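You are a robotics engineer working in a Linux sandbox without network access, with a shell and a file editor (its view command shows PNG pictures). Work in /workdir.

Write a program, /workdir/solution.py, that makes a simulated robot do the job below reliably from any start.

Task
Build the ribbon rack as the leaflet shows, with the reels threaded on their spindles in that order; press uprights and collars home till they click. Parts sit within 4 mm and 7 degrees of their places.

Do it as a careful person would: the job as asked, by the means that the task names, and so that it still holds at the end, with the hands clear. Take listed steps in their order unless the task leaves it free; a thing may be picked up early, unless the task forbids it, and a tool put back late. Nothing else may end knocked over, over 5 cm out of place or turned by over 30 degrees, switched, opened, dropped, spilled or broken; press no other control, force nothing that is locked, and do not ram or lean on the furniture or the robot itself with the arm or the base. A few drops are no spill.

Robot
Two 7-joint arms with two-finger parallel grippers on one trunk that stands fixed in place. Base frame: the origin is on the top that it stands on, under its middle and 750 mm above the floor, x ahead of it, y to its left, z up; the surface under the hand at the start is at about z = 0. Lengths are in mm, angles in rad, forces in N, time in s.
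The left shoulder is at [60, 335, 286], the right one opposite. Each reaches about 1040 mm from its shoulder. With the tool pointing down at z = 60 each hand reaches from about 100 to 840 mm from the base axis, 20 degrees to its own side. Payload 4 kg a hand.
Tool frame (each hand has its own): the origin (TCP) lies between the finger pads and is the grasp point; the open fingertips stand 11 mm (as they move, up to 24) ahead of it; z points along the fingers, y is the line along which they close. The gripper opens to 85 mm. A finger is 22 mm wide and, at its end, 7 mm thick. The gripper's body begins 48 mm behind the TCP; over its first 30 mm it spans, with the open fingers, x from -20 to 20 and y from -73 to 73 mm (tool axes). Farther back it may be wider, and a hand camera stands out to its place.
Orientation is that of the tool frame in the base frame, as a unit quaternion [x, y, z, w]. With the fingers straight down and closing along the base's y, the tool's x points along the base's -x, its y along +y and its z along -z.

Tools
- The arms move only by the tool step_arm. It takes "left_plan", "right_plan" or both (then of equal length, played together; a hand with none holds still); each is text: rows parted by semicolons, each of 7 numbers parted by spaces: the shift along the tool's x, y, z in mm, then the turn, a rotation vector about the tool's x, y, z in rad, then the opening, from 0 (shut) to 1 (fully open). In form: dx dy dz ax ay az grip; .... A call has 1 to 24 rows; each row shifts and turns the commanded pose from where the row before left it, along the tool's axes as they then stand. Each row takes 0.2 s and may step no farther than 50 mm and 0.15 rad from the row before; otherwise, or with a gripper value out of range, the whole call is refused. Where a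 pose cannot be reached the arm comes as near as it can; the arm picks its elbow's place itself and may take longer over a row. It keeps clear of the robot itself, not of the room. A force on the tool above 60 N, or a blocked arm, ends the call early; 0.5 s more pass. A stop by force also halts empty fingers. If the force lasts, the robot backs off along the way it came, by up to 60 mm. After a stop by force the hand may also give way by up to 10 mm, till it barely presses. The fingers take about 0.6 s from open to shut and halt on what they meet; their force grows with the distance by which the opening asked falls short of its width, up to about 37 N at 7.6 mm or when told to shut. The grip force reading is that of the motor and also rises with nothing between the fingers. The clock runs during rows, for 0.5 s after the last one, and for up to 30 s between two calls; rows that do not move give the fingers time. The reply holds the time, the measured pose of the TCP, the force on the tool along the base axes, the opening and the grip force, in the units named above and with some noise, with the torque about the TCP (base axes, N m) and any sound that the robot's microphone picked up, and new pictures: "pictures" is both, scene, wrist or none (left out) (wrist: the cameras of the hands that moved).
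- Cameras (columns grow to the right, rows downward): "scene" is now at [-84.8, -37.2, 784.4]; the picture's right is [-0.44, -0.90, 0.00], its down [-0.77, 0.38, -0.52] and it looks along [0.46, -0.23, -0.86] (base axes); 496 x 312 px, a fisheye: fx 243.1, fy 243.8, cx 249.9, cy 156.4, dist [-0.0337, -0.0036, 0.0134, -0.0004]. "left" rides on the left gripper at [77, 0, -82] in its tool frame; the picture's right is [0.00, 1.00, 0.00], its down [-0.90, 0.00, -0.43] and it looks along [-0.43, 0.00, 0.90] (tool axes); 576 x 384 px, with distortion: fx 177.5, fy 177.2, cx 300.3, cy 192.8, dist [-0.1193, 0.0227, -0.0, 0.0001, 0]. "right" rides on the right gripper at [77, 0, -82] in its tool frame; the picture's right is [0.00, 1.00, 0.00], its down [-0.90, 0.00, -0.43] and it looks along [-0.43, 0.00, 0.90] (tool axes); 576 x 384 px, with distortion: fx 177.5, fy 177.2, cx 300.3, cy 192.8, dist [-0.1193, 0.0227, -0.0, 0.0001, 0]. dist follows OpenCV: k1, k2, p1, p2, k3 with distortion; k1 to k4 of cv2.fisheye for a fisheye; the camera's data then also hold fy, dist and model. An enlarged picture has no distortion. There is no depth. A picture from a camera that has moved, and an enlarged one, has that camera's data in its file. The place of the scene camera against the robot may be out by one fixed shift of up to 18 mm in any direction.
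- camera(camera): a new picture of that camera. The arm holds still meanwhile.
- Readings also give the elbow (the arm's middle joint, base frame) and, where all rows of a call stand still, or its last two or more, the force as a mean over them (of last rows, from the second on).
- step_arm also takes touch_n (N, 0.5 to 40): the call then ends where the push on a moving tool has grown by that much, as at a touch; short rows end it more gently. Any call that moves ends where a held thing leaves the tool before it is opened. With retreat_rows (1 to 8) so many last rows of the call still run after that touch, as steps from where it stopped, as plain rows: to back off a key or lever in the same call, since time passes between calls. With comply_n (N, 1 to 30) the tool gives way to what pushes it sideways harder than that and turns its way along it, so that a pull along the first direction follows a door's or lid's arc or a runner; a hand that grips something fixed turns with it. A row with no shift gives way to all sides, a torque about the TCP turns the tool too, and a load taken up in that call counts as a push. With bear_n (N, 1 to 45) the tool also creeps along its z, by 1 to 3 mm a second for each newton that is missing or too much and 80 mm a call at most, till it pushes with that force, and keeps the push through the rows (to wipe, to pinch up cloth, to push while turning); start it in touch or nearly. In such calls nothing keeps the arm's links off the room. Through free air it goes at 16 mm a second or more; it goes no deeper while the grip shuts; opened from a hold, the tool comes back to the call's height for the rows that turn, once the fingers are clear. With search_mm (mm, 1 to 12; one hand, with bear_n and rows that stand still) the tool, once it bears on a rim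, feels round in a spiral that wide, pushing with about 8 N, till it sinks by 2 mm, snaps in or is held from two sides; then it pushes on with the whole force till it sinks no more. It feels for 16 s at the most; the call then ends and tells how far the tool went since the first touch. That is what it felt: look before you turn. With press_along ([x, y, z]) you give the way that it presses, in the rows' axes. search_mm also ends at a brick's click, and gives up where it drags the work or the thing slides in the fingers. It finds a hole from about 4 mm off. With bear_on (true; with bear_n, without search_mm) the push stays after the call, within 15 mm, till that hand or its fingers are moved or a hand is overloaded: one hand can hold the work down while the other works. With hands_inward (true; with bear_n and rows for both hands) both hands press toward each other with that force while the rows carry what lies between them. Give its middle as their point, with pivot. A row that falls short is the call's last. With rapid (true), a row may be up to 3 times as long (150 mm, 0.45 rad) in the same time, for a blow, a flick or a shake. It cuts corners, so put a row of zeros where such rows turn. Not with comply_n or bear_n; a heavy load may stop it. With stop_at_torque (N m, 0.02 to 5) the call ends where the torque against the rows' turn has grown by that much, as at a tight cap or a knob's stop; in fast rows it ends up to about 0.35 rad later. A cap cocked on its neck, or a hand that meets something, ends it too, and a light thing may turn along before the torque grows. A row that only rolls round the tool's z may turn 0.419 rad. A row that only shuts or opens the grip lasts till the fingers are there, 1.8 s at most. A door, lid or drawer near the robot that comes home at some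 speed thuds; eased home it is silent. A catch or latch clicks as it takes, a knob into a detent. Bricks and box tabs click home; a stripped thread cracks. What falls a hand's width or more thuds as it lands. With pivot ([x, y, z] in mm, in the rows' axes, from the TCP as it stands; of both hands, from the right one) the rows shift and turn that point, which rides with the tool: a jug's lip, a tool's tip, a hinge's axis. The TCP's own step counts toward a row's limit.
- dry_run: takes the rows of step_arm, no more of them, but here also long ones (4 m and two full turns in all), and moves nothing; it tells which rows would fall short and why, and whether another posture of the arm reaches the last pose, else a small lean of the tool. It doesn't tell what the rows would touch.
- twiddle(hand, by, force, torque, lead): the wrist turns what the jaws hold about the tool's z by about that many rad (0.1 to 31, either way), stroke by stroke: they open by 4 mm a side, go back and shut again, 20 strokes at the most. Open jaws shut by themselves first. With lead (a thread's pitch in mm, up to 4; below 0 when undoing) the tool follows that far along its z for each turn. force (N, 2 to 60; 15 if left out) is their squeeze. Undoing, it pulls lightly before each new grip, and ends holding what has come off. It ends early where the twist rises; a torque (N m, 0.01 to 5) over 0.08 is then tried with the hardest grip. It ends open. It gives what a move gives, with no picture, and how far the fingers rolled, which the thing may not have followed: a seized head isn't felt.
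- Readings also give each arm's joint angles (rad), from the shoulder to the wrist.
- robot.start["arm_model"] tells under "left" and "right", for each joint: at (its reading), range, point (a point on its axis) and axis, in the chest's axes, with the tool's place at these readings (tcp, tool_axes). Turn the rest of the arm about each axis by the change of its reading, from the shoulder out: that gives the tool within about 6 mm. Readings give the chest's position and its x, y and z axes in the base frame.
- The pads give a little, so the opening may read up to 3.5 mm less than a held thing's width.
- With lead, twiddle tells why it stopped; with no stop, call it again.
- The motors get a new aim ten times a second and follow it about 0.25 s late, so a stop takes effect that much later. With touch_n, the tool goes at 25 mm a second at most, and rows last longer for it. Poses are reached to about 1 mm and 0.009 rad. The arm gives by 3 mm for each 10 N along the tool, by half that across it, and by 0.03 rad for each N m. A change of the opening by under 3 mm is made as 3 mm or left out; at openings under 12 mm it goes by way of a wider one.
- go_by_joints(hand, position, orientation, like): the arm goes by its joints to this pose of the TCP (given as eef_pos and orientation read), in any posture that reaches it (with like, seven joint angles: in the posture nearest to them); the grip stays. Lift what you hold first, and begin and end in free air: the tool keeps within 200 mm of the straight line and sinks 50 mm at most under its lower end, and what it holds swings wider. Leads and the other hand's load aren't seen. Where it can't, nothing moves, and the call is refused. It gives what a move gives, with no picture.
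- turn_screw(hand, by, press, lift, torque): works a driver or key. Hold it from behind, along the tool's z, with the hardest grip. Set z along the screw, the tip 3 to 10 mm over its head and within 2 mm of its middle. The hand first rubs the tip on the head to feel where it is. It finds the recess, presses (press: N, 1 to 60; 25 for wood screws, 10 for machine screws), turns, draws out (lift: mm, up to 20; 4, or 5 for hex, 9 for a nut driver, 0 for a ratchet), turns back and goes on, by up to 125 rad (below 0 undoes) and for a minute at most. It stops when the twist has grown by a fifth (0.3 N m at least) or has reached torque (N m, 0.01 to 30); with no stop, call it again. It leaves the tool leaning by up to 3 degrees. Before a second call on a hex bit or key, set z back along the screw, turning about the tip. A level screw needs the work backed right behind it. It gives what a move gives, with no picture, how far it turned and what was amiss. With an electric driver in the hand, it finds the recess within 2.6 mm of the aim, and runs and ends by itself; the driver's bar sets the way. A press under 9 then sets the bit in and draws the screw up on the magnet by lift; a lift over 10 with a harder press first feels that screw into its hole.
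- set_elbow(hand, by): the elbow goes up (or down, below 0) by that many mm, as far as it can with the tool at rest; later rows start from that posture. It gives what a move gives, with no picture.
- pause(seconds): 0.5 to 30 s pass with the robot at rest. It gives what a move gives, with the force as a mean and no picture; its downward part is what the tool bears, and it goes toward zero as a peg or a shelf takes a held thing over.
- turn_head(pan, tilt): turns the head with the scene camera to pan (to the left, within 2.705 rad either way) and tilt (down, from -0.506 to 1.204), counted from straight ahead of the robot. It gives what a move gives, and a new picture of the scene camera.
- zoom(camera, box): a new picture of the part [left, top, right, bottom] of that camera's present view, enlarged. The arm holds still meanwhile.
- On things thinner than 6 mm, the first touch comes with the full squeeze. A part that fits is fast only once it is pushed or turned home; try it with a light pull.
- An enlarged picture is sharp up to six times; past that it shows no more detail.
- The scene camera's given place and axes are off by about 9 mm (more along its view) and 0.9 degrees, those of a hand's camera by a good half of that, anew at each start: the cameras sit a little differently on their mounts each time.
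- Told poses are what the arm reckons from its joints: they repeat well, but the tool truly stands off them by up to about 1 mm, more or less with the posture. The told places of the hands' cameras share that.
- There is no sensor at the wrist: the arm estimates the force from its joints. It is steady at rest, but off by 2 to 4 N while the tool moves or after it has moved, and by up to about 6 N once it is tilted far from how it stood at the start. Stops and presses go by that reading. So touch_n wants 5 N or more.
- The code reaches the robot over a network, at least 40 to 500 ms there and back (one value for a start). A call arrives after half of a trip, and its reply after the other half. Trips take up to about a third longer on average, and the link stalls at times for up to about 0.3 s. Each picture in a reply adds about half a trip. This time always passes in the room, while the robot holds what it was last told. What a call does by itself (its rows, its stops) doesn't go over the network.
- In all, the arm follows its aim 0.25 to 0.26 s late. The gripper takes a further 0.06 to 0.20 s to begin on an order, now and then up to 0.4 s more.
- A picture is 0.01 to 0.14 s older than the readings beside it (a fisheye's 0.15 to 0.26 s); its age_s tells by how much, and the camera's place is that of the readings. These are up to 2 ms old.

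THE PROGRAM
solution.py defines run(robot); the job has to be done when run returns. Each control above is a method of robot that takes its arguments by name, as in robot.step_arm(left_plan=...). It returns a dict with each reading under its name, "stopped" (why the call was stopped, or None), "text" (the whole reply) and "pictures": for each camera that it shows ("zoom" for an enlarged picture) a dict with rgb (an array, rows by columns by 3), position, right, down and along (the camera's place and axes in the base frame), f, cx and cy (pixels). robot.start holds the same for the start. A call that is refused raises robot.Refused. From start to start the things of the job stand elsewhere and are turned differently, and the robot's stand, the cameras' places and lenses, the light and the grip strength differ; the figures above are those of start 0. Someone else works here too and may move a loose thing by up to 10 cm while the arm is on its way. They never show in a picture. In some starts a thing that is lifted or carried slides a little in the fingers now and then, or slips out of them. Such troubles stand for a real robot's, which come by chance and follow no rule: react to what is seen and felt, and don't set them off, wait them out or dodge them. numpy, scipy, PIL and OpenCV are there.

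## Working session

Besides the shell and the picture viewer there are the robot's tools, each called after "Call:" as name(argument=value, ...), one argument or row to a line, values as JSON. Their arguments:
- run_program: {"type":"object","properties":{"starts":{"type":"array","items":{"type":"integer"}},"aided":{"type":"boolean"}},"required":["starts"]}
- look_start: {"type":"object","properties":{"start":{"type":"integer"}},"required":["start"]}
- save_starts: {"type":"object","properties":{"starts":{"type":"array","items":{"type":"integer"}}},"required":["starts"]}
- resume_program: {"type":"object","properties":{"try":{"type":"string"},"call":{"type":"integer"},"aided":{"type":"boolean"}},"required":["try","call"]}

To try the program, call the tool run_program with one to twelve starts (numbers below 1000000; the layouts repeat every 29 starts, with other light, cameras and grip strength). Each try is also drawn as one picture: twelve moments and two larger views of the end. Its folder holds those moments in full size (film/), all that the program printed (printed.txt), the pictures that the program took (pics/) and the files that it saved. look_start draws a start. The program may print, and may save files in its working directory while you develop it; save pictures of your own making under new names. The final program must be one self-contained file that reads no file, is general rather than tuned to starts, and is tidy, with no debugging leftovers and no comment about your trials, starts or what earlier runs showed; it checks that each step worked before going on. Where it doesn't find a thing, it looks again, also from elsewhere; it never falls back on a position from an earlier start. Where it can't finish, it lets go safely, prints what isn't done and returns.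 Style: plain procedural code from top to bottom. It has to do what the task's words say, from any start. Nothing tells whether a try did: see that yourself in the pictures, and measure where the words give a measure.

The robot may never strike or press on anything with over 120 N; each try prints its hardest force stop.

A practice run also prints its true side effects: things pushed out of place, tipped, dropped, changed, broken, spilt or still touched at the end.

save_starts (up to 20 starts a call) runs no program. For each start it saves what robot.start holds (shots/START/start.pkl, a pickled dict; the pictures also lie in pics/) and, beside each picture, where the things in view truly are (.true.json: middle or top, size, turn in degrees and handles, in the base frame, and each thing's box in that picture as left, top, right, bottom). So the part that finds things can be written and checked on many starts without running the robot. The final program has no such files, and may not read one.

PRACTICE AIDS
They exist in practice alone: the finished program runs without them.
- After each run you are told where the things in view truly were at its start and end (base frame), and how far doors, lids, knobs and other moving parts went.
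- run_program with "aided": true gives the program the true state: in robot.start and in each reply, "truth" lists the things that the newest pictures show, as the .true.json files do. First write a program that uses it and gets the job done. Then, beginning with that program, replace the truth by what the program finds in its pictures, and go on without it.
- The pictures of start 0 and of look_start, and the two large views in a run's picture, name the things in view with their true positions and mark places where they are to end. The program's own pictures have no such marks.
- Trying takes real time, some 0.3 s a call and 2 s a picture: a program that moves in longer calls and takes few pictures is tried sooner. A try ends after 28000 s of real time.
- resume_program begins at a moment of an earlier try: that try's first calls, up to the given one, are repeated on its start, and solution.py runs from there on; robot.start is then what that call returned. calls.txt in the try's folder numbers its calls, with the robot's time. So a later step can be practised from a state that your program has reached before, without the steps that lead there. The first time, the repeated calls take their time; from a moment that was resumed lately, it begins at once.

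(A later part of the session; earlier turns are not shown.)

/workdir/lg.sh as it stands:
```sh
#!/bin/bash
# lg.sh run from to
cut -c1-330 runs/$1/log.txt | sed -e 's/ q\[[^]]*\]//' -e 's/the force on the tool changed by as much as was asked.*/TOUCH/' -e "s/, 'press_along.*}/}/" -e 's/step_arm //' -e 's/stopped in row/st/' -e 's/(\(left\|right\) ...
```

Call:
run_program(
  starts=[0,1,2,3,4,5,8,9,10,14],
)

```text
start 0: the program ran to its end; ended at 1164 s after 540 calls; force stops 0; side effects: none; picture: runs/020_start0/film.png
truly, at the start (base frame, mm): ribbon rack base middle [455.0, -42.0, 12.0], turned 103.0 degrees; reel spindle middle [561.0, -292.0, 19.0], turned 32.0 degrees; narrow ribbon reel middle [454.0, 210.0, 18.0], turned 90.0 degrees; narrow ribbon reel middle [626.0, 296.0, 18.0], turned 90.0 degrees; narrow ribbon reel middle [540.0, 124.0, 18.0], turned 90.0 degrees; narrow ribbon reel middle [454.0, 296.0, 18.0], turned 90.0 degrees; narrow ribbon reel middle [658.0, 217.0, 18.0], turned 83.0 degrees; reel spindle middle [480.0, -215.0, 84.0], turned 90.0 degrees; wide ribbon reel middle [422.0, 124.0, 21.0], turned 167.0 degrees; wide ribbon reel middle [540.0, 296.0, 21.0], turned 90.0 degrees; wide ribbon reel middle [664.0, 16.0, 13.0], turned 145.0 degrees; wide ribbon reel middle [540.0, 210.0, 21.0], turned 90.0 degrees; guide bar middle [650.0, -310.0, 24.0], turned 90.0 degrees; rack upright middle [483.0, -405.0, 69.0], turned 90.0 degrees; rack upright middle [483.0, -345.0, 69.0], turned 90.0 degrees; spindle collar middle [608.0, -401.0, 13.0], turned -90.0 degrees
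truly, at the end (base frame, mm): ribbon rack base middle [456.0, -42.0, 12.0], turned 103.0 degrees; reel spindle middle [467.0, -41.0, 69.0], turned 13.0 degrees; narrow ribbon reel middle [415.0, -96.0, 118.0], turned 12.0 degrees; narrow ribbon reel middle [410.0, -75.0, 118.0], turned -167.0 degrees; narrow ribbon reel middle [405.0, -56.0, 118.0], turned -167.0 degrees; narrow ribbon reel middle [401.0, -36.0, 118.0], turned -167.0 degrees; narrow ribbon reel middle [396.0, -16.0, 118.0], turned 13.0 degrees; reel spindle middle [405.0, -54.0, 119.0], turned 13.0 degrees; wide ribbon reel middle [475.0, -80.0, 68.0], turned 13.0 degrees; wide ribbon reel middle [470.0, -56.0, 68.0], turned -167.0 degrees; wide ribbon reel middle [465.0, -31.0, 68.0], turned -167.0 degrees; wide ribbon reel middle [459.0, -6.0, 68.0], turned -167.0 degrees; guide bar middle [513.0, -30.0, 50.0], turned 103.0 degrees; rack upright middle [470.0, -106.0, 72.0], turned 103.0 degrees; rack upright middle [441.0, 22.0, 72.0], turned 102.0 degrees; spindle collar middle [393.0, -1.0, 119.0], turned -167.0 degrees
Looking again: the lower roll does not sit right.
Looking again: the lower roll slipped out.
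The rack is built.
cpu 100

start 1: the program ran to its end; ended at 979 s after 527 calls; force stops 0; side effects: none; picture: runs/020_start1/film.png
truly, at the start (base frame, mm): ribbon rack base middle [478.0, -55.0, 12.0], turned 81.0 degrees; reel spindle middle [601.0, -211.0, 18.0], turned -49.0 degrees; narrow ribbon reel middle [465.0, 199.0, 18.0], turned 106.0 degrees; narrow ribbon reel middle [642.0, 308.0, 18.0], turned -160.0 degrees; narrow ribbon reel middle [540.0, 124.0, 18.0], turned 90.0 degrees; narrow ribbon reel middle [449.0, 305.0, 18.0], turned -20.0 degrees; narrow ribbon reel middle [681.0, 207.0, 15.0], turned 7.0 degrees; reel spindle middle [480.0, -215.0, 84.0], turned 90.0 degrees; wide ribbon reel middle [402.0, 110.0, 18.0], turned -49.0 degrees; wide ribbon reel middle [540.0, 296.0, 21.0], turned 90.0 degrees; wide ribbon reel middle [678.0, 27.0, 13.0], turned 55.0 degrees; wide ribbon reel middle [540.0, 210.0, 21.0], turned 90.0 degrees; guide bar middle [596.0, -323.0, 16.0], turned -79.0 degrees; rack upright middle [483.0, -405.0, 69.0], turned 90.0 degrees; rack upright middle [483.0, -345.0, 69.0], turned 90.0 degrees; spindle collar middle [714.0, -328.0, 5.0], turned 168.0 degrees
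truly, at the end (base frame, mm): ribbon rack base middle [478.0, -55.0, 12.0], turned 81.0 degrees; reel spindle middle [489.0, -55.0, 69.0], turned -9.0 degrees; narrow ribbon reel middle [421.0, -88.0, 118.0], turned -9.0 degrees; narrow ribbon reel middle [423.0, -68.0, 118.0], turned 171.0 degrees; narrow ribbon reel middle [427.0, -47.0, 118.0], turned -9.0 degrees; narrow ribbon reel middle [431.0, -27.0, 118.0], turned -9.0 degrees; narrow ribbon reel middle [434.0, -7.0, 118.0], turned -9.0 degrees; reel spindle middle [427.0, -45.0, 119.0], turned -9.0 degrees; wide ribbon reel middle [483.0, -96.0, 68.0], turned -9.0 degrees; wide ribbon reel middle [486.0, -71.0, 68.0], turned 171.0 degrees; wide ribbon reel middle [491.0, -45.0, 68.0], turned -10.0 degrees; wide ribbon reel middle [495.0, -20.0, 68.0], turned 170.0 degrees; guide bar middle [536.0, -64.0, 50.0], turned -99.0 degrees; rack upright middle [467.0, -120.0, 72.0], turned 81.0 degrees; rack upright middle [488.0, 11.0, 72.0], turned 80.0 degrees; spindle collar middle [436.0, 8.0, 119.0], turned 171.0 degrees
Looking again: the fingers missed the collar 1.
The rack is built.
cpu 99

start 2: the program ran to its end; ended at 1281 s after 586 calls; force stops 0; side effects: none; picture: runs/020_start2/film.png
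truly, at the start (base frame, mm): ribbon rack base middle [480.0, -55.0, 12.0], turned 87.0 degrees; reel spindle middle [483.0, -278.0, 84.0], turned 90.0 degrees; narrow ribbon reel middle [418.0, 223.0, 18.0], turned 0.0 degrees; narrow ribbon reel middle [626.0, 296.0, 18.0], turned 90.0 degrees; narrow ribbon reel middle [566.0, 130.0, 18.0], turned -71.0 degrees; narrow ribbon reel middle [404.0, 307.0, 16.0], turned 39.0 degrees; narrow ribbon reel middle [631.0, 228.0, 18.0], turned 1.0 degrees; reel spindle middle [483.0, -218.0, 84.0], turned 90.0 degrees; wide ribbon reel middle [373.0, 128.0, 13.0], turned 95.0 degrees; wide ribbon reel middle [540.0, 296.0, 21.0], turned 90.0 degrees; wide ribbon reel middle [668.0, 69.0, 17.0], turned -163.0 degrees; wide ribbon reel middle [540.0, 210.0, 21.0], turned 90.0 degrees; guide bar middle [638.0, -388.0, 14.0], turned 117.0 degrees; rack upright middle [487.0, -408.0, 69.0], turned 90.0 degrees; rack upright middle [487.0, -348.0, 69.0], turned 90.0 degrees; spindle collar middle [573.0, -282.0, 13.0], turned 90.0 degrees
truly, at the end (base frame, mm): ribbon rack base middle [479.0, -56.0, 12.0], turned 87.0 degrees; reel spindle middle [427.0, -63.0, 87.0], turned -88.0 degrees; narrow ribbon reel middle [426.0, -85.0, 122.0], turned -2.0 degrees; narrow ribbon reel middle [427.0, -76.0, 104.0], turned -85.0 degrees; narrow ribbon reel middle [428.0, -64.0, 88.0], turned 57.0 degrees; narrow ribbon reel middle [428.0, -53.0, 71.0], turned -80.0 degrees; narrow ribbon reel middle [430.0, -42.0, 55.0], turned 5.0 degrees; reel spindle middle [580.0, -443.0, 15.0], turned -79.0 degrees; wide ribbon reel middle [373.0, 128.0, 13.0], turned 95.0 degrees; wide ribbon reel middle [540.0, 296.0, 21.0], turned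 90.0 degrees; wide ribbon reel middle [668.0, 69.0, 17.0], turned -163.0 degrees; wide ribbon reel middle [540.0, 210.0, 21.0], turned 90.0 degrees; guide bar middle [638.0, -388.0, 14.0], turned 117.0 degrees; rack upright middle [475.0, -121.0, 72.0], turned 87.0 degrees; rack upright middle [483.0, 10.0, 72.0], turned 87.0 degrees; spindle collar middle [573.0, -282.0, 13.0], turned 90.0 degrees
Looking again: the upper roll does not sit right.
Looking again: the upper roll is not to be seen.
Looking again: the upper roll is not to be seen.
Looking again: the upper roll is not to be seen.
Looking again: the upper roll is not to be seen.
Looking again: the upper roll is not to be seen.
Stopped, because the upper roll is not to be seen. Not done: upper roll, lower roll, bar.
cpu 222

start 3: the program ran to its end; ended at 923 s after 487 calls; force stops 0; side effects: none; picture: runs/020_start3/film.png
truly, at the start (base frame, mm): ribbon rack base middle [583.0, -65.0, 12.0], turned 176.0 degrees; reel spindle middle [471.0, -283.0, 84.0], turned 95.0 degrees; narrow ribbon reel middle [454.0, 210.0, 18.0], turned 90.0 degrees; narrow ribbon reel middle [705.0, 287.0, 10.0], turned 17.0 degrees; narrow ribbon reel middle [540.0, 124.0, 18.0], turned 90.0 degrees; narrow ribbon reel middle [454.0, 296.0, 18.0], turned 90.0 degrees; narrow ribbon reel middle [626.0, 210.0, 18.0], turned 90.0 degrees; reel spindle middle [466.0, -223.0, 84.0], turned 95.0 degrees; wide ribbon reel middle [345.0, 203.0, 13.0], turned 132.0 degrees; wide ribbon reel middle [540.0, 296.0, 21.0], turned 90.0 degrees; wide ribbon reel middle [628.0, 80.0, 19.0], turned -40.0 degrees; wide ribbon reel middle [540.0, 210.0, 21.0], turned 90.0 degrees; guide bar middle [686.0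, -295.0, 12.0], turned -65.0 degrees; rack upright middle [485.0, -412.0, 69.0], turned 95.0 degrees; rack upright middle [480.0, -352.0, 69.0], turned 95.0 degrees; spindle collar middle [688.0, -347.0, 10.0], turned -71.0 degrees
truly, at the end (base frame, mm): ribbon rack base middle [585.0, -66.0, 12.0], turned 176.0 degrees; reel spindle middle [581.0, -118.0, 119.0], turned -94.0 degrees; narrow ribbon reel middle [625.0, -121.0, 118.0], turned -94.0 degrees; narrow ribbon reel middle [603.0, -120.0, 118.0], turned 87.0 degrees; narrow ribbon reel middle [583.0, -119.0, 118.0], turned -94.0 degrees; narrow ribbon reel middle [563.0, -117.0, 118.0], turned 86.0 degrees; narrow ribbon reel middle [543.0, -116.0, 118.0], turned 86.0 degrees; reel spindle middle [584.0, -55.0, 69.0], turned 86.0 degrees; wide ribbon reel middle [625.0, -58.0, 68.0], turned -93.0 degrees; wide ribbon reel middle [600.0, -57.0, 68.0], turned -94.0 degrees; wide ribbon reel middle [573.0, -55.0, 68.0], turned 86.0 degrees; wide ribbon reel middle [548.0, -53.0, 68.0], turned -94.0 degrees; guide bar middle [590.0, -8.0, 50.0], turned 176.0 degrees; rack upright middle [650.0, -71.0, 72.0], turned 176.0 degrees; rack upright middle [519.0, -63.0, 72.0], turned 176.0 degrees; spindle collar middle [531.0, -52.0, 69.0], turned 86.0 degrees
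Looking again: the spindle 2 is not where it was.
The rack is built.
cpu 78

start 4: the program ran to its end; ended at 1005 s after 534 calls; force stops 0; side effects: none; picture: runs/020_start4/film.png
truly, at the start (base frame, mm): ribbon rack base middle [507.0, -52.0, 12.0], turned 81.0 degrees; reel spindle middle [407.0, -461.0, 11.0], turned 80.0 degrees; narrow ribbon reel middle [454.0, 210.0, 18.0], turned 90.0 degrees; narrow ribbon reel middle [648.0, 315.0, 18.0], turned -64.0 degrees; narrow ribbon reel middle [552.0, 171.0, 18.0], turned -77.0 degrees; narrow ribbon reel middle [454.0, 296.0, 18.0], turned 90.0 degrees; narrow ribbon reel middle [664.0, 187.0, 18.0], turned 11.0 degrees; reel spindle middle [480.0, -215.0, 84.0], turned 90.0 degrees; wide ribbon reel middle [394.0, 126.0, 17.0], turned -16.0 degrees; wide ribbon reel middle [540.0, 296.0, 21.0], turned 90.0 degrees; wide ribbon reel middle [668.0, 25.0, 13.0], turned -136.0 degrees; wide ribbon reel middle [381.0, 267.0, 13.0], turned 2.0 degrees; guide bar middle [606.0, -334.0, 19.0], turned 110.0 degrees; rack upright middle [483.0, -405.0, 69.0], turned 90.0 degrees; rack upright middle [483.0, -345.0, 69.0], turned 90.0 degrees; spindle collar middle [570.0, -280.0, 13.0], turned 90.0 degrees
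truly, at the end (base frame, mm): ribbon rack base middle [507.0, -52.0, 12.0], turned 81.0 degrees; reel spindle middle [518.0, -54.0, 69.0], turned -9.0 degrees; narrow ribbon reel middle [450.0, -87.0, 118.0], turned 170.0 degrees; narrow ribbon reel middle [453.0, -67.0, 118.0], turned -9.0 degrees; narrow ribbon reel middle [457.0, -46.0, 118.0], turned -9.0 degrees; narrow ribbon reel middle [460.0, -26.0, 118.0], turned 171.0 degrees; narrow ribbon reel middle [462.0, -6.0, 118.0], turned -9.0 degrees; reel spindle middle [457.0, -44.0, 119.0], turned 171.0 degrees; wide ribbon reel middle [511.0, -94.0, 68.0], turned 171.0 degrees; wide ribbon reel middle [515.0, -69.0, 68.0], turned -9.0 degrees; wide ribbon reel middle [519.0, -43.0, 68.0], turned 171.0 degrees; wide ribbon reel middle [524.0, -18.0, 68.0], turned -9.0 degrees; guide bar middle [565.0, -62.0, 50.0], turned 81.0 degrees; rack upright middle [496.0, -118.0, 72.0], turned 81.0 degrees; rack upright middle [517.0, 13.0, 72.0], turned 81.0 degrees; spindle collar middle [526.0, -1.0, 69.0], turned -9.0 degrees
Looking again: the bar is not where it was.
The rack is built.
cpu 96

start 5: the program ran to its end; ended at 1438 s after 705 calls; force stops 0; side effects: none; picture: runs/020_start5/film.png
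truly, at the start (base frame, mm): ribbon rack base middle [527.0, -53.0, 12.0], turned 95.0 degrees; reel spindle middle [548.0, -268.0, 19.0], turned -164.0 degrees; narrow ribbon reel middle [444.0, 200.0, 18.0], turned 166.0 degrees; narrow ribbon reel middle [708.0, 213.0, 10.0], turned 0.0 degrees; narrow ribbon reel middle [540.0, 124.0, 18.0], turned 90.0 degrees; narrow ribbon reel middle [454.0, 314.0, 18.0], turned -73.0 degrees; narrow ribbon reel middle [626.0, 210.0, 18.0], turned 90.0 degrees; reel spindle middle [480.0, -215.0, 84.0], turned 90.0 degrees; wide ribbon reel middle [450.0, 104.0, 21.0], turned 82.0 degrees; wide ribbon reel middle [582.0, 309.0, 21.0], turned 123.0 degrees; wide ribbon reel middle [675.0, -113.0, 13.0], turned -18.0 degrees; wide ribbon reel middle [540.0, 210.0, 21.0], turned 90.0 degrees; guide bar middle [690.0, -320.0, 8.0], turned -88.0 degrees; rack upright middle [483.0, -405.0, 69.0], turned 90.0 degrees; rack upright middle [483.0, -345.0, 69.0], turned 90.0 degrees; spindle collar middle [610.0, -417.0, 13.0], turned -9.0 degrees
truly, at the end (base frame, mm): ribbon rack base middle [534.0, -46.0, 12.0], turned 92.0 degrees; reel spindle middle [546.0, -45.0, 69.0], turned 2.0 degrees; narrow ribbon reel middle [485.0, -92.0, 118.0], turned -178.0 degrees; narrow ribbon reel middle [484.0, -70.0, 118.0], turned 2.0 degrees; narrow ribbon reel middle [483.0, -50.0, 118.0], turned -178.0 degrees; narrow ribbon reel middle [483.0, -30.0, 118.0], turned 2.0 degrees; narrow ribbon reel middle [482.0, -10.0, 118.0], turned -178.0 degrees; reel spindle middle [483.0, -49.0, 119.0], turned -178.0 degrees; wide ribbon reel middle [547.0, -86.0, 68.0], turned -178.0 degrees; wide ribbon reel middle [546.0, -59.0, 68.0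], turned 2.0 degrees; wide ribbon reel middle [545.0, -34.0, 68.0], turned -178.0 degrees; wide ribbon reel middle [544.0, -9.0, 68.0], turned 2.0 degrees; guide bar middle [690.0, -320.0, 8.0], turned -88.0 degrees; rack upright middle [536.0, -112.0, 72.0], turned 92.0 degrees; rack upright middle [532.0, 20.0, 72.0], turned 92.0 degrees; spindle collar middle [544.0, 9.0, 69.0], turned -178.0 degrees
Looking again: the right hand was stopped: stopped in row 2 (right hand): the held thing left the tool; the commanded pose is now the measured one.
Looking again: the lower roll does not sit right.
Looking again: the lower roll is not where it was.
Looking again: the bar cannot be taken.
Looking again: the bar cannot be taken.
Looking again: the bar cannot be taken.
Looking again: the bar cannot be taken.
Looking again: the bar is not where it was.
Looking again: the bar cannot be taken.
Stopped, because the bar cannot be taken. Not done: bar.
cpu 131

start 8: the program ran to its end; ended at 1193 s after 534 calls; force stops 0; side effects: none; picture: runs/020_start8/film.png
truly, at the start (base frame, mm): ribbon rack base middle [536.0, -64.0, 12.0], turned -169.0 degrees; reel spindle middle [594.0, -390.0, 14.0], turned -160.0 degrees; narrow ribbon reel middle [396.0, 197.0, 15.0], turned -90.0 degrees; narrow ribbon reel middle [626.0, 296.0, 18.0], turned 90.0 degrees; narrow ribbon reel middle [540.0, 124.0, 18.0], turned 90.0 degrees; narrow ribbon reel middle [454.0, 296.0, 18.0], turned 90.0 degrees; narrow ribbon reel middle [688.0, 199.0, 14.0], turned 106.0 degrees; reel spindle middle [480.0, -215.0, 84.0], turned 90.0 degrees; wide ribbon reel middle [398.0, 91.0, 17.0], turned -75.0 degrees; wide ribbon reel middle [540.0, 296.0, 21.0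], turned 90.0 degrees; wide ribbon reel middle [705.0, -96.0, 13.0], turned 12.0 degrees; wide ribbon reel middle [547.0, 199.0, 21.0], turned -74.0 degrees; guide bar middle [442.0, -457.0, 8.0], turned 167.0 degrees; rack upright middle [483.0, -405.0, 69.0], turned 90.0 degrees; rack upright middle [483.0, -345.0, 69.0], turned 90.0 degrees; spindle collar middle [692.0, -398.0, 9.0], turned 72.0 degrees
truly, at the end (base frame, mm): ribbon rack base middle [538.0, -65.0, 12.0], turned -168.0 degrees; reel spindle middle [535.0, -55.0, 69.0], turned -78.0 degrees; narrow ribbon reel middle [590.0, -107.0, 118.0], turned 102.0 degrees; narrow ribbon reel middle [569.0, -112.0, 118.0], turned 102.0 degrees; narrow ribbon reel middle [549.0, -116.0, 118.0], turned 102.0 degrees; narrow ribbon reel middle [529.0, -120.0, 118.0], turned 102.0 degrees; narrow ribbon reel middle [510.0, -124.0, 118.0], turned 101.0 degrees; reel spindle middle [547.0, -117.0, 119.0], turned 102.0 degrees; wide ribbon reel middle [576.0, -46.0, 68.0], turned 102.0 degrees; wide ribbon reel middle [551.0, -52.0, 68.0], turned -78.0 degrees; wide ribbon reel middle [525.0, -57.0, 68.0], turned 102.0 degrees; wide ribbon reel middle [500.0, -62.0, 68.0], turned 102.0 degrees; guide bar middle [526.0, -9.0, 50.0], turned -168.0 degrees; rack upright middle [603.0, -52.0, 72.0], turned -168.0 degrees; rack upright middle [474.0, -79.0, 72.0], turned -168.0 degrees; spindle collar middle [483.0, -65.0, 69.0], turned -78.0 degrees
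Looking again: the spindle 1 is not where it was.
The rack is built.
cpu 87

start 9: the program ran to its end; ended at 1782 s after 800 calls; force stops 0; side effects: none; picture: runs/020_start9/film.png
truly, at the start (base frame, mm): ribbon rack base middle [512.0, -105.0, 12.0], turned 99.0 degrees; reel spindle middle [701.0, -370.0, 13.0], turned 96.0 degrees; narrow ribbon reel middle [454.0, 160.0, 18.0], turned 90.0 degrees; narrow ribbon reel middle [626.0, 246.0, 18.0], turned 90.0 degrees; narrow ribbon reel middle [540.0, 74.0, 18.0], turned 90.0 degrees; narrow ribbon reel middle [454.0, 246.0, 18.0], turned 90.0 degrees; narrow ribbon reel middle [711.0, 150.0, 10.0], turned -179.0 degrees; reel spindle middle [484.0, -268.0, 84.0], turned 87.0 degrees; wide ribbon reel middle [388.0, 71.0, 16.0], turned 110.0 degrees; wide ribbon reel middle [526.0, 183.0, 21.0], turned 176.0 degrees; wide ribbon reel middle [688.0, -58.0, 13.0], turned -59.0 degrees; wide ribbon reel middle [607.0, 160.0, 21.0], turned -83.0 degrees; guide bar middle [653.0, -449.0, 13.0], turned 27.0 degrees; rack upright middle [478.0, -458.0, 69.0], turned 87.0 degrees; rack upright middle [481.0, -398.0, 69.0], turned 87.0 degrees; spindle collar middle [606.0, -407.0, 13.0], turned -80.0 degrees
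truly, at the end (base frame, mm): ribbon rack base middle [514.0, -112.0, 12.0], turned 98.0 degrees; reel spindle middle [354.0, -450.0, 12.0], turned -113.0 degrees; narrow ribbon reel middle [470.0, -163.0, 118.0], turned -172.0 degrees; narrow ribbon reel middle [466.0, -143.0, 118.0], turned 8.0 degrees; narrow ribbon reel middle [463.0, -123.0, 118.0], turned 8.0 degrees; narrow ribbon reel middle [461.0, -102.0, 118.0], turned 8.0 degrees; narrow ribbon reel middle [458.0, -82.0, 118.0], turned -172.0 degrees; reel spindle middle [463.0, -120.0, 119.0], turned 8.0 degrees; wide ribbon reel middle [317.0, -447.0, 27.0], turned 69.0 degrees; wide ribbon reel middle [347.0, -451.0, 28.0], turned 45.0 degrees; wide ribbon reel middle [119.0, -375.0, 13.0], turned -14.0 degrees; wide ribbon reel middle [543.0, -356.0, 21.0], turned 127.0 degrees; guide bar middle [678.0, -465.0, 13.0], turned 34.0 degrees; rack upright middle [523.0, -177.0, 72.0], turned 98.0 degrees; rack upright middle [504.0, -46.0, 72.0], turned 98.0 degrees; spindle collar middle [455.0, -67.0, 119.0], turned -172.0 degrees
Looking again: the upright 2 did not click.
Looking again: the spindle 1 is not to be seen.
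Looking again: the lower roll slipped out.
Looking again: the lower roll is not to be seen.
Looking again: the lower roll is not to be seen.
Looking again: the lower roll is not to be seen.
Looking again: the lower roll is not to be seen.
Looking again: the lower roll is not to be seen.
Stopped, because the lower roll is not to be seen. Not done: lower roll, bar.
cpu 253

start 10: the program ran to its end; ended at 1445 s after 609 calls; force stops 0; side effects: none; picture: runs/020_start10/film.png
truly, at the start (base frame, mm): ribbon rack base middle [532.0, -56.0, 12.0], turned 86.0 degrees; reel spindle middle [480.0, -275.0, 84.0], turned 90.0 degrees; narrow ribbon reel middle [619.0, 292.0, 18.0], turned 114.0 degrees; narrow ribbon reel middle [700.0, 290.0, 10.0], turned -101.0 degrees; narrow ribbon reel middle [477.0, 121.0, 18.0], turned 90.0 degrees; narrow ribbon reel middle [454.0, 296.0, 18.0], turned 90.0 degrees; narrow ribbon reel middle [626.0, 210.0, 18.0], turned 90.0 degrees; reel spindle middle [500.0, -213.0, 30.0], turned 70.0 degrees; wide ribbon reel middle [373.0, 271.0, 13.0], turned -113.0 degrees; wide ribbon reel middle [540.0, 296.0, 21.0], turned 90.0 degrees; wide ribbon reel middle [704.0, -74.0, 13.0], turned 56.0 degrees; wide ribbon reel middle [472.0, 214.0, 21.0], turned 19.0 degrees; guide bar middle [644.0, -395.0, 13.0], turned -66.0 degrees; rack upright middle [483.0, -405.0, 69.0], turned 90.0 degrees; rack upright middle [483.0, -345.0, 69.0], turned 90.0 degrees; spindle collar middle [697.0, -372.0, 5.0], turned 174.0 degrees
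truly, at the end (base frame, mm): ribbon rack base middle [532.0, -56.0, 12.0], turned 86.0 degrees; reel spindle middle [481.0, -52.0, 119.0], turned 176.0 degrees; narrow ribbon reel middle [478.0, -96.0, 118.0], turned 176.0 degrees; narrow ribbon reel middle [480.0, -75.0, 118.0], turned -4.0 degrees; narrow ribbon reel middle [481.0, -54.0, 118.0], turned 176.0 degrees; narrow ribbon reel middle [482.0, -34.0, 118.0], turned 176.0 degrees; narrow ribbon reel middle [484.0, -14.0, 118.0], turned 176.0 degrees; reel spindle middle [543.0, -57.0, 69.0], turned 176.0 degrees; wide ribbon reel middle [540.0, -97.0, 68.0], turned -4.0 degrees; wide ribbon reel middle [542.0, -72.0, 68.0], turned 177.0 degrees; wide ribbon reel middle [544.0, -45.0, 68.0], turned 176.0 degrees; wide ribbon reel middle [546.0, -21.0, 68.0], turned 176.0 degrees; guide bar middle [591.0, -60.0, 50.0], turned -94.0 degrees; rack upright middle [527.0, -121.0, 72.0], turned 86.0 degrees; rack upright middle [536.0, 10.0, 72.0], turned 86.0 degrees; spindle collar middle [547.0, -3.0, 69.0], turned -4.0 degrees
Looking again: the bar does not sit right.
Looking again: the bar cannot be taken.
Looking again: the bar is not where it was.
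Looking again: the bar cannot be taken.
Looking again: the bar is not where it was.
Looking again: the bar is not where it was.
Stopped, because the bar is not to be seen. Not done: bar.
cpu 271

start 14: the program ran to its end; ended at 1486 s after 752 calls; force stops 0; side effects: none; picture: runs/020_start14/film.png
truly, at the start (base frame, mm): ribbon rack base middle [483.0, -33.0, 12.0], turned 88.0 degrees; reel spindle middle [426.0, -463.0, 20.0], turned 126.0 degrees; narrow ribbon reel middle [384.0, 205.0, 10.0], turned -108.0 degrees; narrow ribbon reel middle [626.0, 296.0, 18.0], turned 90.0 degrees; narrow ribbon reel middle [527.0, 139.0, 18.0], turned -97.0 degrees; narrow ribbon reel middle [454.0, 296.0, 18.0], turned 90.0 degrees; narrow ribbon reel middle [626.0, 210.0, 18.0], turned 90.0 degrees; reel spindle middle [480.0, -215.0, 84.0], turned 90.0 degrees; wide ribbon reel middle [454.0, 124.0, 21.0], turned 90.0 degrees; wide ribbon reel middle [540.0, 296.0, 21.0], turned 90.0 degrees; wide ribbon reel middle [678.0, -26.0, 13.0], turned 121.0 degrees; wide ribbon reel middle [540.0, 210.0, 21.0], turned 90.0 degrees; guide bar middle [652.0, -384.0, 13.0], turned 41.0 degrees; rack upright middle [483.0, -405.0, 69.0], turned 90.0 degrees; rack upright middle [483.0, -345.0, 69.0], turned 90.0 degrees; spindle collar middle [714.0, -370.0, 5.0], turned -172.0 degrees
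truly, at the end (base frame, mm): ribbon rack base middle [483.0, -32.0, 12.0], turned 88.0 degrees; reel spindle middle [327.0, -273.0, 25.0], turned -12.0 degrees; narrow ribbon reel middle [430.0, -74.0, 118.0], turned -2.0 degrees; narrow ribbon reel middle [430.0, -54.0, 118.0], turned 178.0 degrees; narrow ribbon reel middle [432.0, -33.0, 118.0], turned -2.0 degrees; narrow ribbon reel middle [432.0, -12.0, 118.0], turned 178.0 degrees; narrow ribbon reel middle [433.0, 8.0, 118.0], turned 178.0 degrees; reel spindle middle [432.0, -30.0, 119.0], turned 178.0 degrees; wide ribbon reel middle [336.0, -233.0, 26.0], turned -10.0 degrees; wide ribbon reel middle [331.0, -258.0, 26.0], turned -10.0 degrees; wide ribbon reel middle [325.0, -283.0, 26.0], turned -11.0 degrees; wide ribbon reel middle [320.0, -308.0, 26.0], turned 170.0 degrees; guide bar middle [653.0, -384.0, 13.0], turned 41.0 degrees; rack upright middle [480.0, -98.0, 72.0], turned 88.0 degrees; rack upright middle [485.0, 34.0, 72.0], turned 87.0 degrees; spindle collar middle [317.0, -325.0, 25.0], turned -12.0 degrees
Looking again: the lower roll slipped out.
Looking again: the lower roll is not to be seen.
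Looking again: the lower roll is not to be seen.
Looking again: the lower roll is not to be seen.
Looking again: the lower roll is not to be seen.
Looking again: the lower roll is not where it was.
Stopped, because the lower roll is not to be seen. Not done: lower roll, bar.
cpu 238
```

```bash
cd /workdir; for s in 0 2 5 9 10 14; do echo "== $s"; grep -n "TROUBLE" runs/020_start$s/log.txt | cut -c1-200 | head -12; done; ls runs/020_start0
```

```text
== 0
494:[452 t971.7] TROUBLE the lower roll does not sit right
538:[494 t1064.0] TROUBLE the lower roll slipped out
== 2
331:[296 t610.1] TROUBLE the upper roll does not sit right
401:[340 t709.3] TROUBLE the upper roll is not to be seen
488:[398 t844.9] TROUBLE the upper roll is not to be seen
563:[448 t957.5] TROUBLE the upper roll is not to be seen
624:[488 t1049.4] TROUBLE the upper roll is not to be seen
676:[523 t1130.6] TROUBLE the upper roll is not to be seen
766:[584 t1272.6] TROUBLE the upper roll is not to be seen
== 5
134:[108 t258.0] TROUBLE the right hand was stopped: stopped in row 2 (right hand): the held thing left the tool; the commanded pose is now the measured one
595:[536 t1092.4] TROUBLE the lower roll does not sit right
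629:[568 t1169.5] TROUBLE the lower roll is not where it was
651:[586 t1200.0] TROUBLE there is no way to get the bar to its place
652:[586 t1200.0] TROUBLE the bar cannot be taken
677:[607 t1247.9] TROUBLE there is no way to get the bar to its place
678:[607 t1247.9] TROUBLE the bar cannot be taken
693:[623 t1275.0] TROUBLE there is no way to get the bar to its place
694:[623 t1275.0] TROUBLE the bar cannot be taken
710:[639 t1308.3] TROUBLE there is no way to get the bar to its place
711:[639 t1308.3] TROUBLE the bar cannot be taken
732:[660 t1355.7] TROUBLE the bar is not where it was
== 9
203:[170 t387.2] TROUBLE the upright 2 did not click
460:[396 t824.4] TROUBLE the spindle 1 is not to be seen
507:[432 t922.4] TROUBLE there is no way to get the spindle 1 to its place
677:[589 t1259.6] TROUBLE the lower roll slipped out
723:[620 t1340.8] TROUBLE the lower roll is not to be seen
751:[645 t1403.2] TROUBLE the lower roll is not to be seen
800:[683 t1497.8] TROUBLE the lower roll is not to be seen
864:[732 t1625.2] TROUBLE the lower roll is not to be seen
900:[761 t1693.8] TROUBLE the lower roll is not to be seen
947:[797 t1772.9] TROUBLE the lower roll is not to be seen
== 10
525:[479 t1056.8] TROUBLE the bar does not sit right
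542:[497 t1090.2] TROUBLE there is no way to get the bar to its place
543:[497 t1090.2] TROUBLE the bar cannot be taken
566:[520 t1174.2] TROUBLE the bar is not where it was
586:[540 t1214.5] TROUBLE there is no way to get the bar to its place
587:[540 t1214.5] TROUBLE the bar cannot be taken
601:[555 t1256.2] TROUBLE there is no way to get the bar to its place
602:[555 t1256.2] TROUBLE there is no way to get the bar to its place
603:[555 t1256.2] TROUBLE there is no way to get the bar to its place
604:[555 t1256.2] TROUBLE there is no way to get the bar to its place
605:[555 t1256.2] TROUBLE there is no way to get the bar to its place
606:[555 t1256.2] TROUBLE there is no way to get the bar to its place
== 14
486:[439 t824.5] TROUBLE the lower roll slipped out
578:[506 t963.6] TROUBLE the lower roll is not to be seen
643:[552 t1056.9] TROUBLE the lower roll is not to be seen
716:[602 t1155.0] TROUBLE the lower roll is not to be seen
785:[652 t1250.2] TROUBLE the lower roll is not to be seen
833:[692 t1352.4] TROUBLE the lower roll is not where it was
913:[749 t1478.6] TROUBLE the lower roll is not to be seen
calls.txt
cases.pkl
film
film.png
log.txt
pics
printed.txt
sheet.pkl
solution.py
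```

```bash
cd /workdir; ./lg.sh 020_start0 425 500; echo; ./lg.sh 020_start14 422 441
```

```text
  425 right 2r  t904.0 p[480.2, -276.9, 191.4] e[ 0.3 -0.2  0.7] F[-0.4, -2.1, 2.1] w11.5 
  426 right 10r {'touch_n': 6.0} t907.1 p[480.5, -277.0, 167.4] e[ 0.6 -0.3  4.7] F[0.1, 0.0, 2.6] w11.5 st 10 : TOUCH
  427 right 3r  t908.5 p[480.6, -276.7, 167.1] e[ 0.7 -0.   3.7] F[0.2, -1.2, 8.9] w11.5 
  428 right 3r  t909.9 p[480.9, -276.7, 166.2] e[ 1.  -0.   6.8] F[0.2, -2.2, 15.4] w11.5 heard: snap
  429 right 2r  t911.0 p[479.8, -276.5, 166.3] e[-0.1  0.2  0.1] F[1.3, -1.3, 2.3] w11.5 
  430 right 2r  t912.2 p[479.2, -277.1, 195.5] e[-0.7 -0.4 -0.2] F[0.7, -1.6, 0.5] w11.5 
[430 t912.2] grip case 119 lower roll left pitch 72 z 75 cpu 9.7
  431 right 12r  t925.4 p[439.9, -560.8, 344.5] e[-0.1 -0.8 -0.5] F[0.4, -0.4, -0.2] w11.5 
  432 go_by_joints right 1r  t926.4 p[440.1, -560.1, 344.3] e[ 0.1 -0.1 -0.7] F[0.1, -0.1, 0.4] w11.5 
  433 left 3r  t928.0 p[440.1, 559.4, 345.5] e[ 0.1 -0.6  0.5] F[2.2, 0.7, -1.6] w66.4 
  434 left 15r  t932.5 p[478.9, 161.9, 222.2] e[-1.6  0.3  0.9] F[1.4, 0.1, 0.5] w66.4 
  435 left 14r  t936.9 p[516.6, -209.9, 108.2] e[-1.7  0.4  2.3] F[2.8, -0.1, 2.4] w66.4 
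  436 left 1r  t938.6 p[518.0, -210.8, 105.4] e[-0.3 -0.5 -0.5] F[2.3, 0.2, 1.9] w66.4 
[437 t938.6] fit 99 k120 c437 rest tray 0.98 d[ 0.4  1.4 -0.1] r[-0.  -0.   0.9] at [ 539.5 -308.4   -0.5]
[437 t938.6] fit 100 k121 c437 rest lower roll 0.92 d[ 0.  -0.1 -0. ] r[-0.8 -0.2  0. ] at [ 479.2 -274.     8.3]
  438 left 2r  t940.4 p[500.6, -237.1, 93.2] e[ 0.2 -0.2 -1. ] F[2.1, -0.3, 0.9] w66.4 
  439 left 12r {'touch_n': 6.0} t943.6 p[484.0, -265.8, 82.3] e[ 0.1 -0.  -1.1] F[3.0, 2.4, 1.6] w66.4 
  440 left 3r  t945.4 p[484.0, -265.7, 82.2] e[ 0.1  0.1 -1.2] F[2.9, 2.4, 1.6] w53.5 
  441 left 6r  t948.1 p[483.8, -265.9, 112.5] e[-0.1 -0.1 -0.9] F[4.3, -0.3, 0.0] w53.5 
  442 left 20r  t953.2 p[484.7, -153.9, 180.0] e[-0.4 -0.  -1.1] F[2.4, 0.0, -0.2] w53.5 
  443 left 20r  t958.8 p[487.3, -36.3, 130.3] e[ 0.9 -1.4 -0.8] F[0.2, 0.3, 0.0] w53.5 
  444 left 1r  t959.7 p[485.9, -33.8, 130.4] e[-0.5  1.1 -0.7] F[3.1, -1.2, -0.1] w53.5 
[445 t959.7] fit 101 k122 c445 held lower roll 0.87 d[-3.2 -1.4 -4.3] r[ 0.5  0.6 -1. ] at [ 493.  -109.8  118.5]
[446 t959.7] fit 102 k123 c446 rest rack 0.87 d[-0.5  0.7 -0.2] r[-0.   0.2 -0.3] at [455.2 -41.5  -0.1]
  447 left 1r  t962.3 p[487.6, -32.9, 134.7] e[-0.4  0.1  0.3] F[2.9, -2.6, -2.9] w53.5 
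  448 left 19r {'touch_n': 6} t967.0 p[473.5, -35.6, 84.2] e[-0.7  0.4  4.8] F[1.2, 1.0, -1.1] w53.5 st 19 : TOUCH
  449 left 2r {'touch_n': 11} t968.2 p[472.5, -35.4, 79.2] e[-1.7  0.6 -0.2] F[3.0, -1.0, 0.7] w53.5 
  450 left 3r  t969.8 p[472.5, -35.5, 79.6] e[-1.7  0.5  0.2] F[2.9, -0.6, 1.8] w58.8 
  451 left 6r  t971.7 p[504.4, -8.2, 123.6] e[-0.9  0.9  0.4] F[1.6, -1.9, 0.2] w58.8 
[452 t971.7] fit 103 k124 c452 rest lower roll 0.89 d[-1.4 -0.8 -5.7] r[1.  0.2 0.2] at [ 481.1 -112.8   62.9]
[452 t971.7] TROUBLE the lower roll does not sit right
  453 left 4r  t974.1 p[503.0, -9.0, 200.5] e[-2.3  0.1  0.5] F[3.3, -1.3, -0.6] w58.8 
  454 left 3r  t975.7 p[503.3, -8.3, 200.5] e[-2.   0.8  0.5] F[2.2, -1.9, -0.7] w85.3 
  455 left 20r  t980.5 p[504.4, 156.1, 272.9] e[-1.7  0.6  0.4] F[0.9, -0.6, 0.0] w85.3 
  456 left 20r  t985.3 p[506.1, 320.7, 345.6] e[-0.8  0.5  0.6] F[1.7, 0.2, -0.2] w85.3 
  457 left 1r  t986.3 p[506.4, 320.2, 344.2] e[-0.5 -0.  -0.8] F[2.7, 0.7, -0.6] w85.3 
  460 left 7r  t989.3 p[506.6, 129.9, 343.7] e[-0.9 -0.3 -1.3] F[3.8, 1.1, -0.4] w85.3 
  461 left 1r  t990.3 p[507.5, 130.8, 345.8] e[0.  0.6 0.8] F[2.5, 0.5, 0.2] w85.3 
  464 left 16r  t995.2 p[441.4, 561.4, 345.1] e[1.4 1.4 0.1] F[2.0, 0.1, -1.1] w85.3 
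  465 left 1r  t996.2 p[440.9, 559.0, 344.8] e[ 0.9 -1.  -0.2] F[2.0, -0.6, -2.1] w85.3 
  466 go_by_joints left 1r  t997.3 p[439.9, 559.6, 344.8] e[-0.1 -0.4 -0.2] F[2.7, 0.3, -2.8] w85.3 
  467 right 3r  t999.3 p[439.8, -560.1, 345.2] e[-0.2 -0.1  0.2] F[-0.1, 0.2, 1.0] w85.3 
  468 right 16r  t1004.0 p[508.6, -141.0, 347.6] e[ 0.3 -1.2  2.6] F[0.5, -0.2, 2.2] w85.3 
  469 right 1r  t1005.8 p[508.0, -139.5, 345.6] e[-0.3  0.3  0.6] F[1.1, -1.9, 1.8] w85.3 
  472 right 8r  t1009.0 p[508.5, -338.7, 344.1] e[-0.5  1.1 -0.9] F[0.4, -1.2, 0.5] w85.3 
  473 right 1r  t1010.0 p[509.5, -340.2, 345.2] e[ 0.5 -0.4  0.2] F[0.7, -1.0, 0.7] w85.3 
[475 t1010.0] look_round case 125 8
[475 t1010.0] fit 104 k126 c475 rest tray 0.98 d[ 0.5 -2.2 -0.2] r[-0.   0.1 -0.2] at [ 540.  -310.6   -0.7]
[475 t1010.0] fit 105 k127 c475 rest mat 0.92 d[ 1.3  1.1 -0.1] r[ 0. -0. -0.] at [539.1 210.2  -0.1]
[475 t1010.0] fit 106 k128 c475 rest bar 0.69 d[-0.3 -2.2 -4. ] r[ 0.2 -0.  -2.2] at [ 649.1 -310.    19.7]
[475 t1010.0] fit 107 k129 c475 rest rack 0.87 d[ 0.  -1.3 -0. ] r[-0.   0.1  0.3] at [455.2 -42.8  -0.2]
[475 t1010.0] fit 108 k130 c475 rest lower roll 0.90 d[0.4 0.9 5.8] r[-1.  -0.2 -0.4] at [ 481.6 -111.9   68.7]
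[475 t1010.0] stock 131 LOST [] {'bar': ([649.0, -308.0, 24.0], 90), 'upper roll': ([405.0, -51.0, 119.0], 90), 'lower roll': ([465.0, -40.0, 64.0], 89)}
[475 t1010.0] grip case 132 lower roll left pitch 72 z 76 cpu 6.7
  476 right 13r  t1021.8 p[440.2, -560.4, 343.8] e[ 0.2 -0.4 -1.2] F[0.3, -0.1, 0.7] w85.3 
  477 right 1r  t1022.8 p[439.9, -560.2, 344.7] e[-0.1 -0.2 -0.3] F[-0.3, -0.5, 0.6] w84.8 
  478 go_by_joints right 1r  t1023.9 p[440.1, -560.0, 344.7] e[ 0.1  0.  -0.3] F[-0.3, -0.4, 0.6] w85.3 
  479 left 3r  t1025.5 p[439.9, 559.6, 344.9] e[-0.1 -0.4 -0.1] F[2.6, 0.3, -2.8] w66.4 
  480 left 14r  t1029.1 p[477.2, 276.3, 232.9] e[ 0.3 -0.4 -0.2] F[1.2, 1.1, -0.1] w66.4 
  481 left 14r  t1032.7 p[513.3, -6.5, 121.1] e[-0.6  0.1 -0.2] F[1.6, -1.6, 0.9] w66.4 
[482 t1032.7] fit 109 k133 c482 rest lower roll 0.89 d[3.7 8.4 5.7] r[ 0.1  0.  -0. ] at [ 484.8 -104.4   68.6]
[482 t1032.7] grip case 134 lower roll right pitch 85 z 73 cpu 2.4
  483 left 14r  t1039.5 p[476.8, 276.9, 233.4] e[-0.1  0.2  0.3] F[3.1, -2.0, -1.0] w66.4 
  484 left 14r  t1043.2 p[439.5, 560.5, 345.6] e[-0.5  0.5  0.6] F[1.5, 0.3, -1.3] w66.4 
  485 go_by_joints left 1r  t1044.2 p[439.8, 560.1, 345.1] e[-0.2  0.1  0.1] F[0.9, 1.1, -0.9] w66.4 
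  486 right 3r  t1046.0 p[440.1, -559.8, 345.2] e[0.1 0.2 0.2] F[-1.1, -0.5, 2.3] w65.9 
  487 right 21r  t1051.8 p[507.5, -20.3, 143.7] e[ 1.5 -0.3  0.8] F[0.2, -1.6, 0.5] w65.9 
  488 right 1r  t1053.5 p[504.8, -19.8, 141.7] e[-1.2  0.2 -1.2] F[0.8, -2.2, -0.2] w65.9 
[489 t1053.5] fit 110 k135 c489 rest lower roll 0.90 d[-1.4 -3.8  0.8] r[-1.4 -0.3 -0.6] at [ 483.5 -108.1   69.3]
  490 right 2r  t1055.5 p[488.3, -28.8, 110.1] e[-1.5 -0.  -1. ] F[0.4, -0.6, 1.3] w65.9 
  491 right 12r {'touch_n': 6.0} t1058.7 p[473.7, -36.1, 79.2] e[-0.7 -0.8 -1.1] F[0.2, -1.3, 0.0] w65.9 
  492 right 3r  t1060.3 p[473.6, -35.2, 79.6] e[-0.8  0.1 -0.7] F[0.7, -0.6, 0.0] w53.1 
  493 right 6r  t1062.2 p[473.2, -35.3, 109.9] e[-1.2 -0.  -0.4] F[0.6, -1.1, -0.4] w53.1 
  494 right 1r  t1064.0 p[486.5, -35.6, 133.8] e[-1.2  0.5 -0.6] F[1.3, -1.5, 0.2] w0.0 st 1 : the held thing left the tool; the commanded pose is now the measured one
[494 t1064.0] TROUBLE the lower roll slipped out
  495 right 4r  t1064.9 p[486.3, -35.2, 147.0] e[ -0.2   0.4 -53. ] F[1.3, -1.6, 1.1] w0.0 st 1 : the held thing left the tool; the commanded pose is now the measured one
  496 right 3r  t1066.9 p[486.5, -35.3, 146.9] e[ 0.2 -0.1 -0.1] F[1.3, -1.6, 1.0] w85.3 
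  497 right 20r  t1071.8 p[539.6, -263.1, 248.3] e[ 0.4 -0.  -0.2] F[-0.1, -2.1, 0.5] w85.3 
  498 right 19r  t1076.3 p[590.2, -480.2, 345.0] e[ 0.8 -0.7  0. ] F[-0.5, -1.8, 1.9] w85.3 

  422 right 3r  t786.8 p[480.9, -274.3, 167.7] e[1.5 1.  7.4] F[-0.3, -2.2, 17.1] w12.0 
  423 right 3r  t788.0 p[481.0, -274.0, 166.7] e[ 1.6  1.3 10.4] F[-1.0, -2.8, 23.5] w12.0 heard: snap
  424 right 2r  t789.0 p[480.1, -274.6, 166.9] e[0.7 0.7 0.2] F[1.1, -2.2, 3.5] w12.0 
  425 right 2r  t790.0 p[480.0, -275.4, 196.3] e[ 0.6 -0.1 -0.2] F[1.8, -2.3, -0.4] w12.0 
[425 t790.0] grip case 121 lower roll left pitch 60 z 77 cpu 8.0
  426 right 12r  t801.1 p[439.6, -561.0, 344.1] e[-0.4 -1.  -0.9] F[3.1, -1.1, 1.7] w12.0 
  427 right 1r  t801.9 p[439.8, -559.2, 345.3] e[-0.2  0.8  0.3] F[2.6, -2.4, 2.2] w12.0 
  428 go_by_joints right 1r  t802.7 p[439.4, -560.1, 345.4] e[-0.6 -0.1  0.4] F[2.3, -2.1, 2.1] w12.0 
  429 left 3r  t804.1 p[440.0, 559.8, 344.7] e[ 0.  -0.2 -0.3] F[0.4, 0.4, 0.7] w66.9 
  430 left 20r  t808.9 p[490.9, 5.3, 342.8] e[-2.2 -1.  -2.2] F[0.2, 1.3, -0.1] w66.9 
  431 left 20r  t813.4 p[511.2, -215.2, 117.7] e[-3.1  0.  -3.9] F[1.0, 2.4, 1.9] w66.9 
  432 left 1r  t814.2 p[514.2, -214.4, 122.3] e[-0.1  0.8  0.7] F[-0.2, 2.6, -0.8] w66.9 
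[433 t814.2] fit 103 k122 c433 rest tray 0.91 d[ 0.9  0.6 -0.1] r[-0.  -0.   0.7] at [ 541.  -309.    -0.1]
[433 t814.2] fit 104 k123 c433 rest lower roll 0.97 d[-0.1 -0.1 -0. ] r[-0.3  0.1 -0. ] at [ 480.3 -274.7    9.1]
  434 left 2r  t815.5 p[499.1, -240.8, 104.3] e[-0.2 -0.   0.7] F[2.4, 2.0, 0.4] w66.9 
  435 left 12r {'touch_n': 6.0} t818.4 p[485.2, -266.4, 86.7] e[0.8 0.8 0.6] F[1.5, 2.2, 0.8] w66.9 
  436 left 1r  t819.2 p[484.9, -265.5, 87.6] e[-0.3  0.4  0.7] F[1.2, 2.0, 0.0] w66.9 
  437 left 3r  t820.8 p[485.3, -265.5, 87.8] e[0.1 0.4 0.9] F[1.1, 2.5, 0.4] w54.0 
  438 left 6r  t822.5 p[484.8, -265.1, 117.3] e[-0.4  0.8  0.4] F[2.2, 1.1, -2.4] w54.0 
  439 left 18r  t824.5 p[486.2, -255.8, 157.8] e[ -14.3 -110.9    1. ] F[1.6, 0.7, -0.8] w28.0 st 4 : the held thing left the tool; the commanded pose is now the measured one
[439 t824.5] TROUBLE the lower roll slipped out
  440 left 3r  t826.0 p[486.4, -255.7, 200.3] e[0.2 0.1 0.3] F[-0.1, 3.3, 0.0] w0.0 heard: thud st 3 : the held thing left the tool; the commanded pose is now the measured one
  441 left 3r  t828.0 p[486.3, -255.7, 200.0] e[-0.1  0.  -0.3] F[0.0, 3.4, 0.0] w85.1 
```

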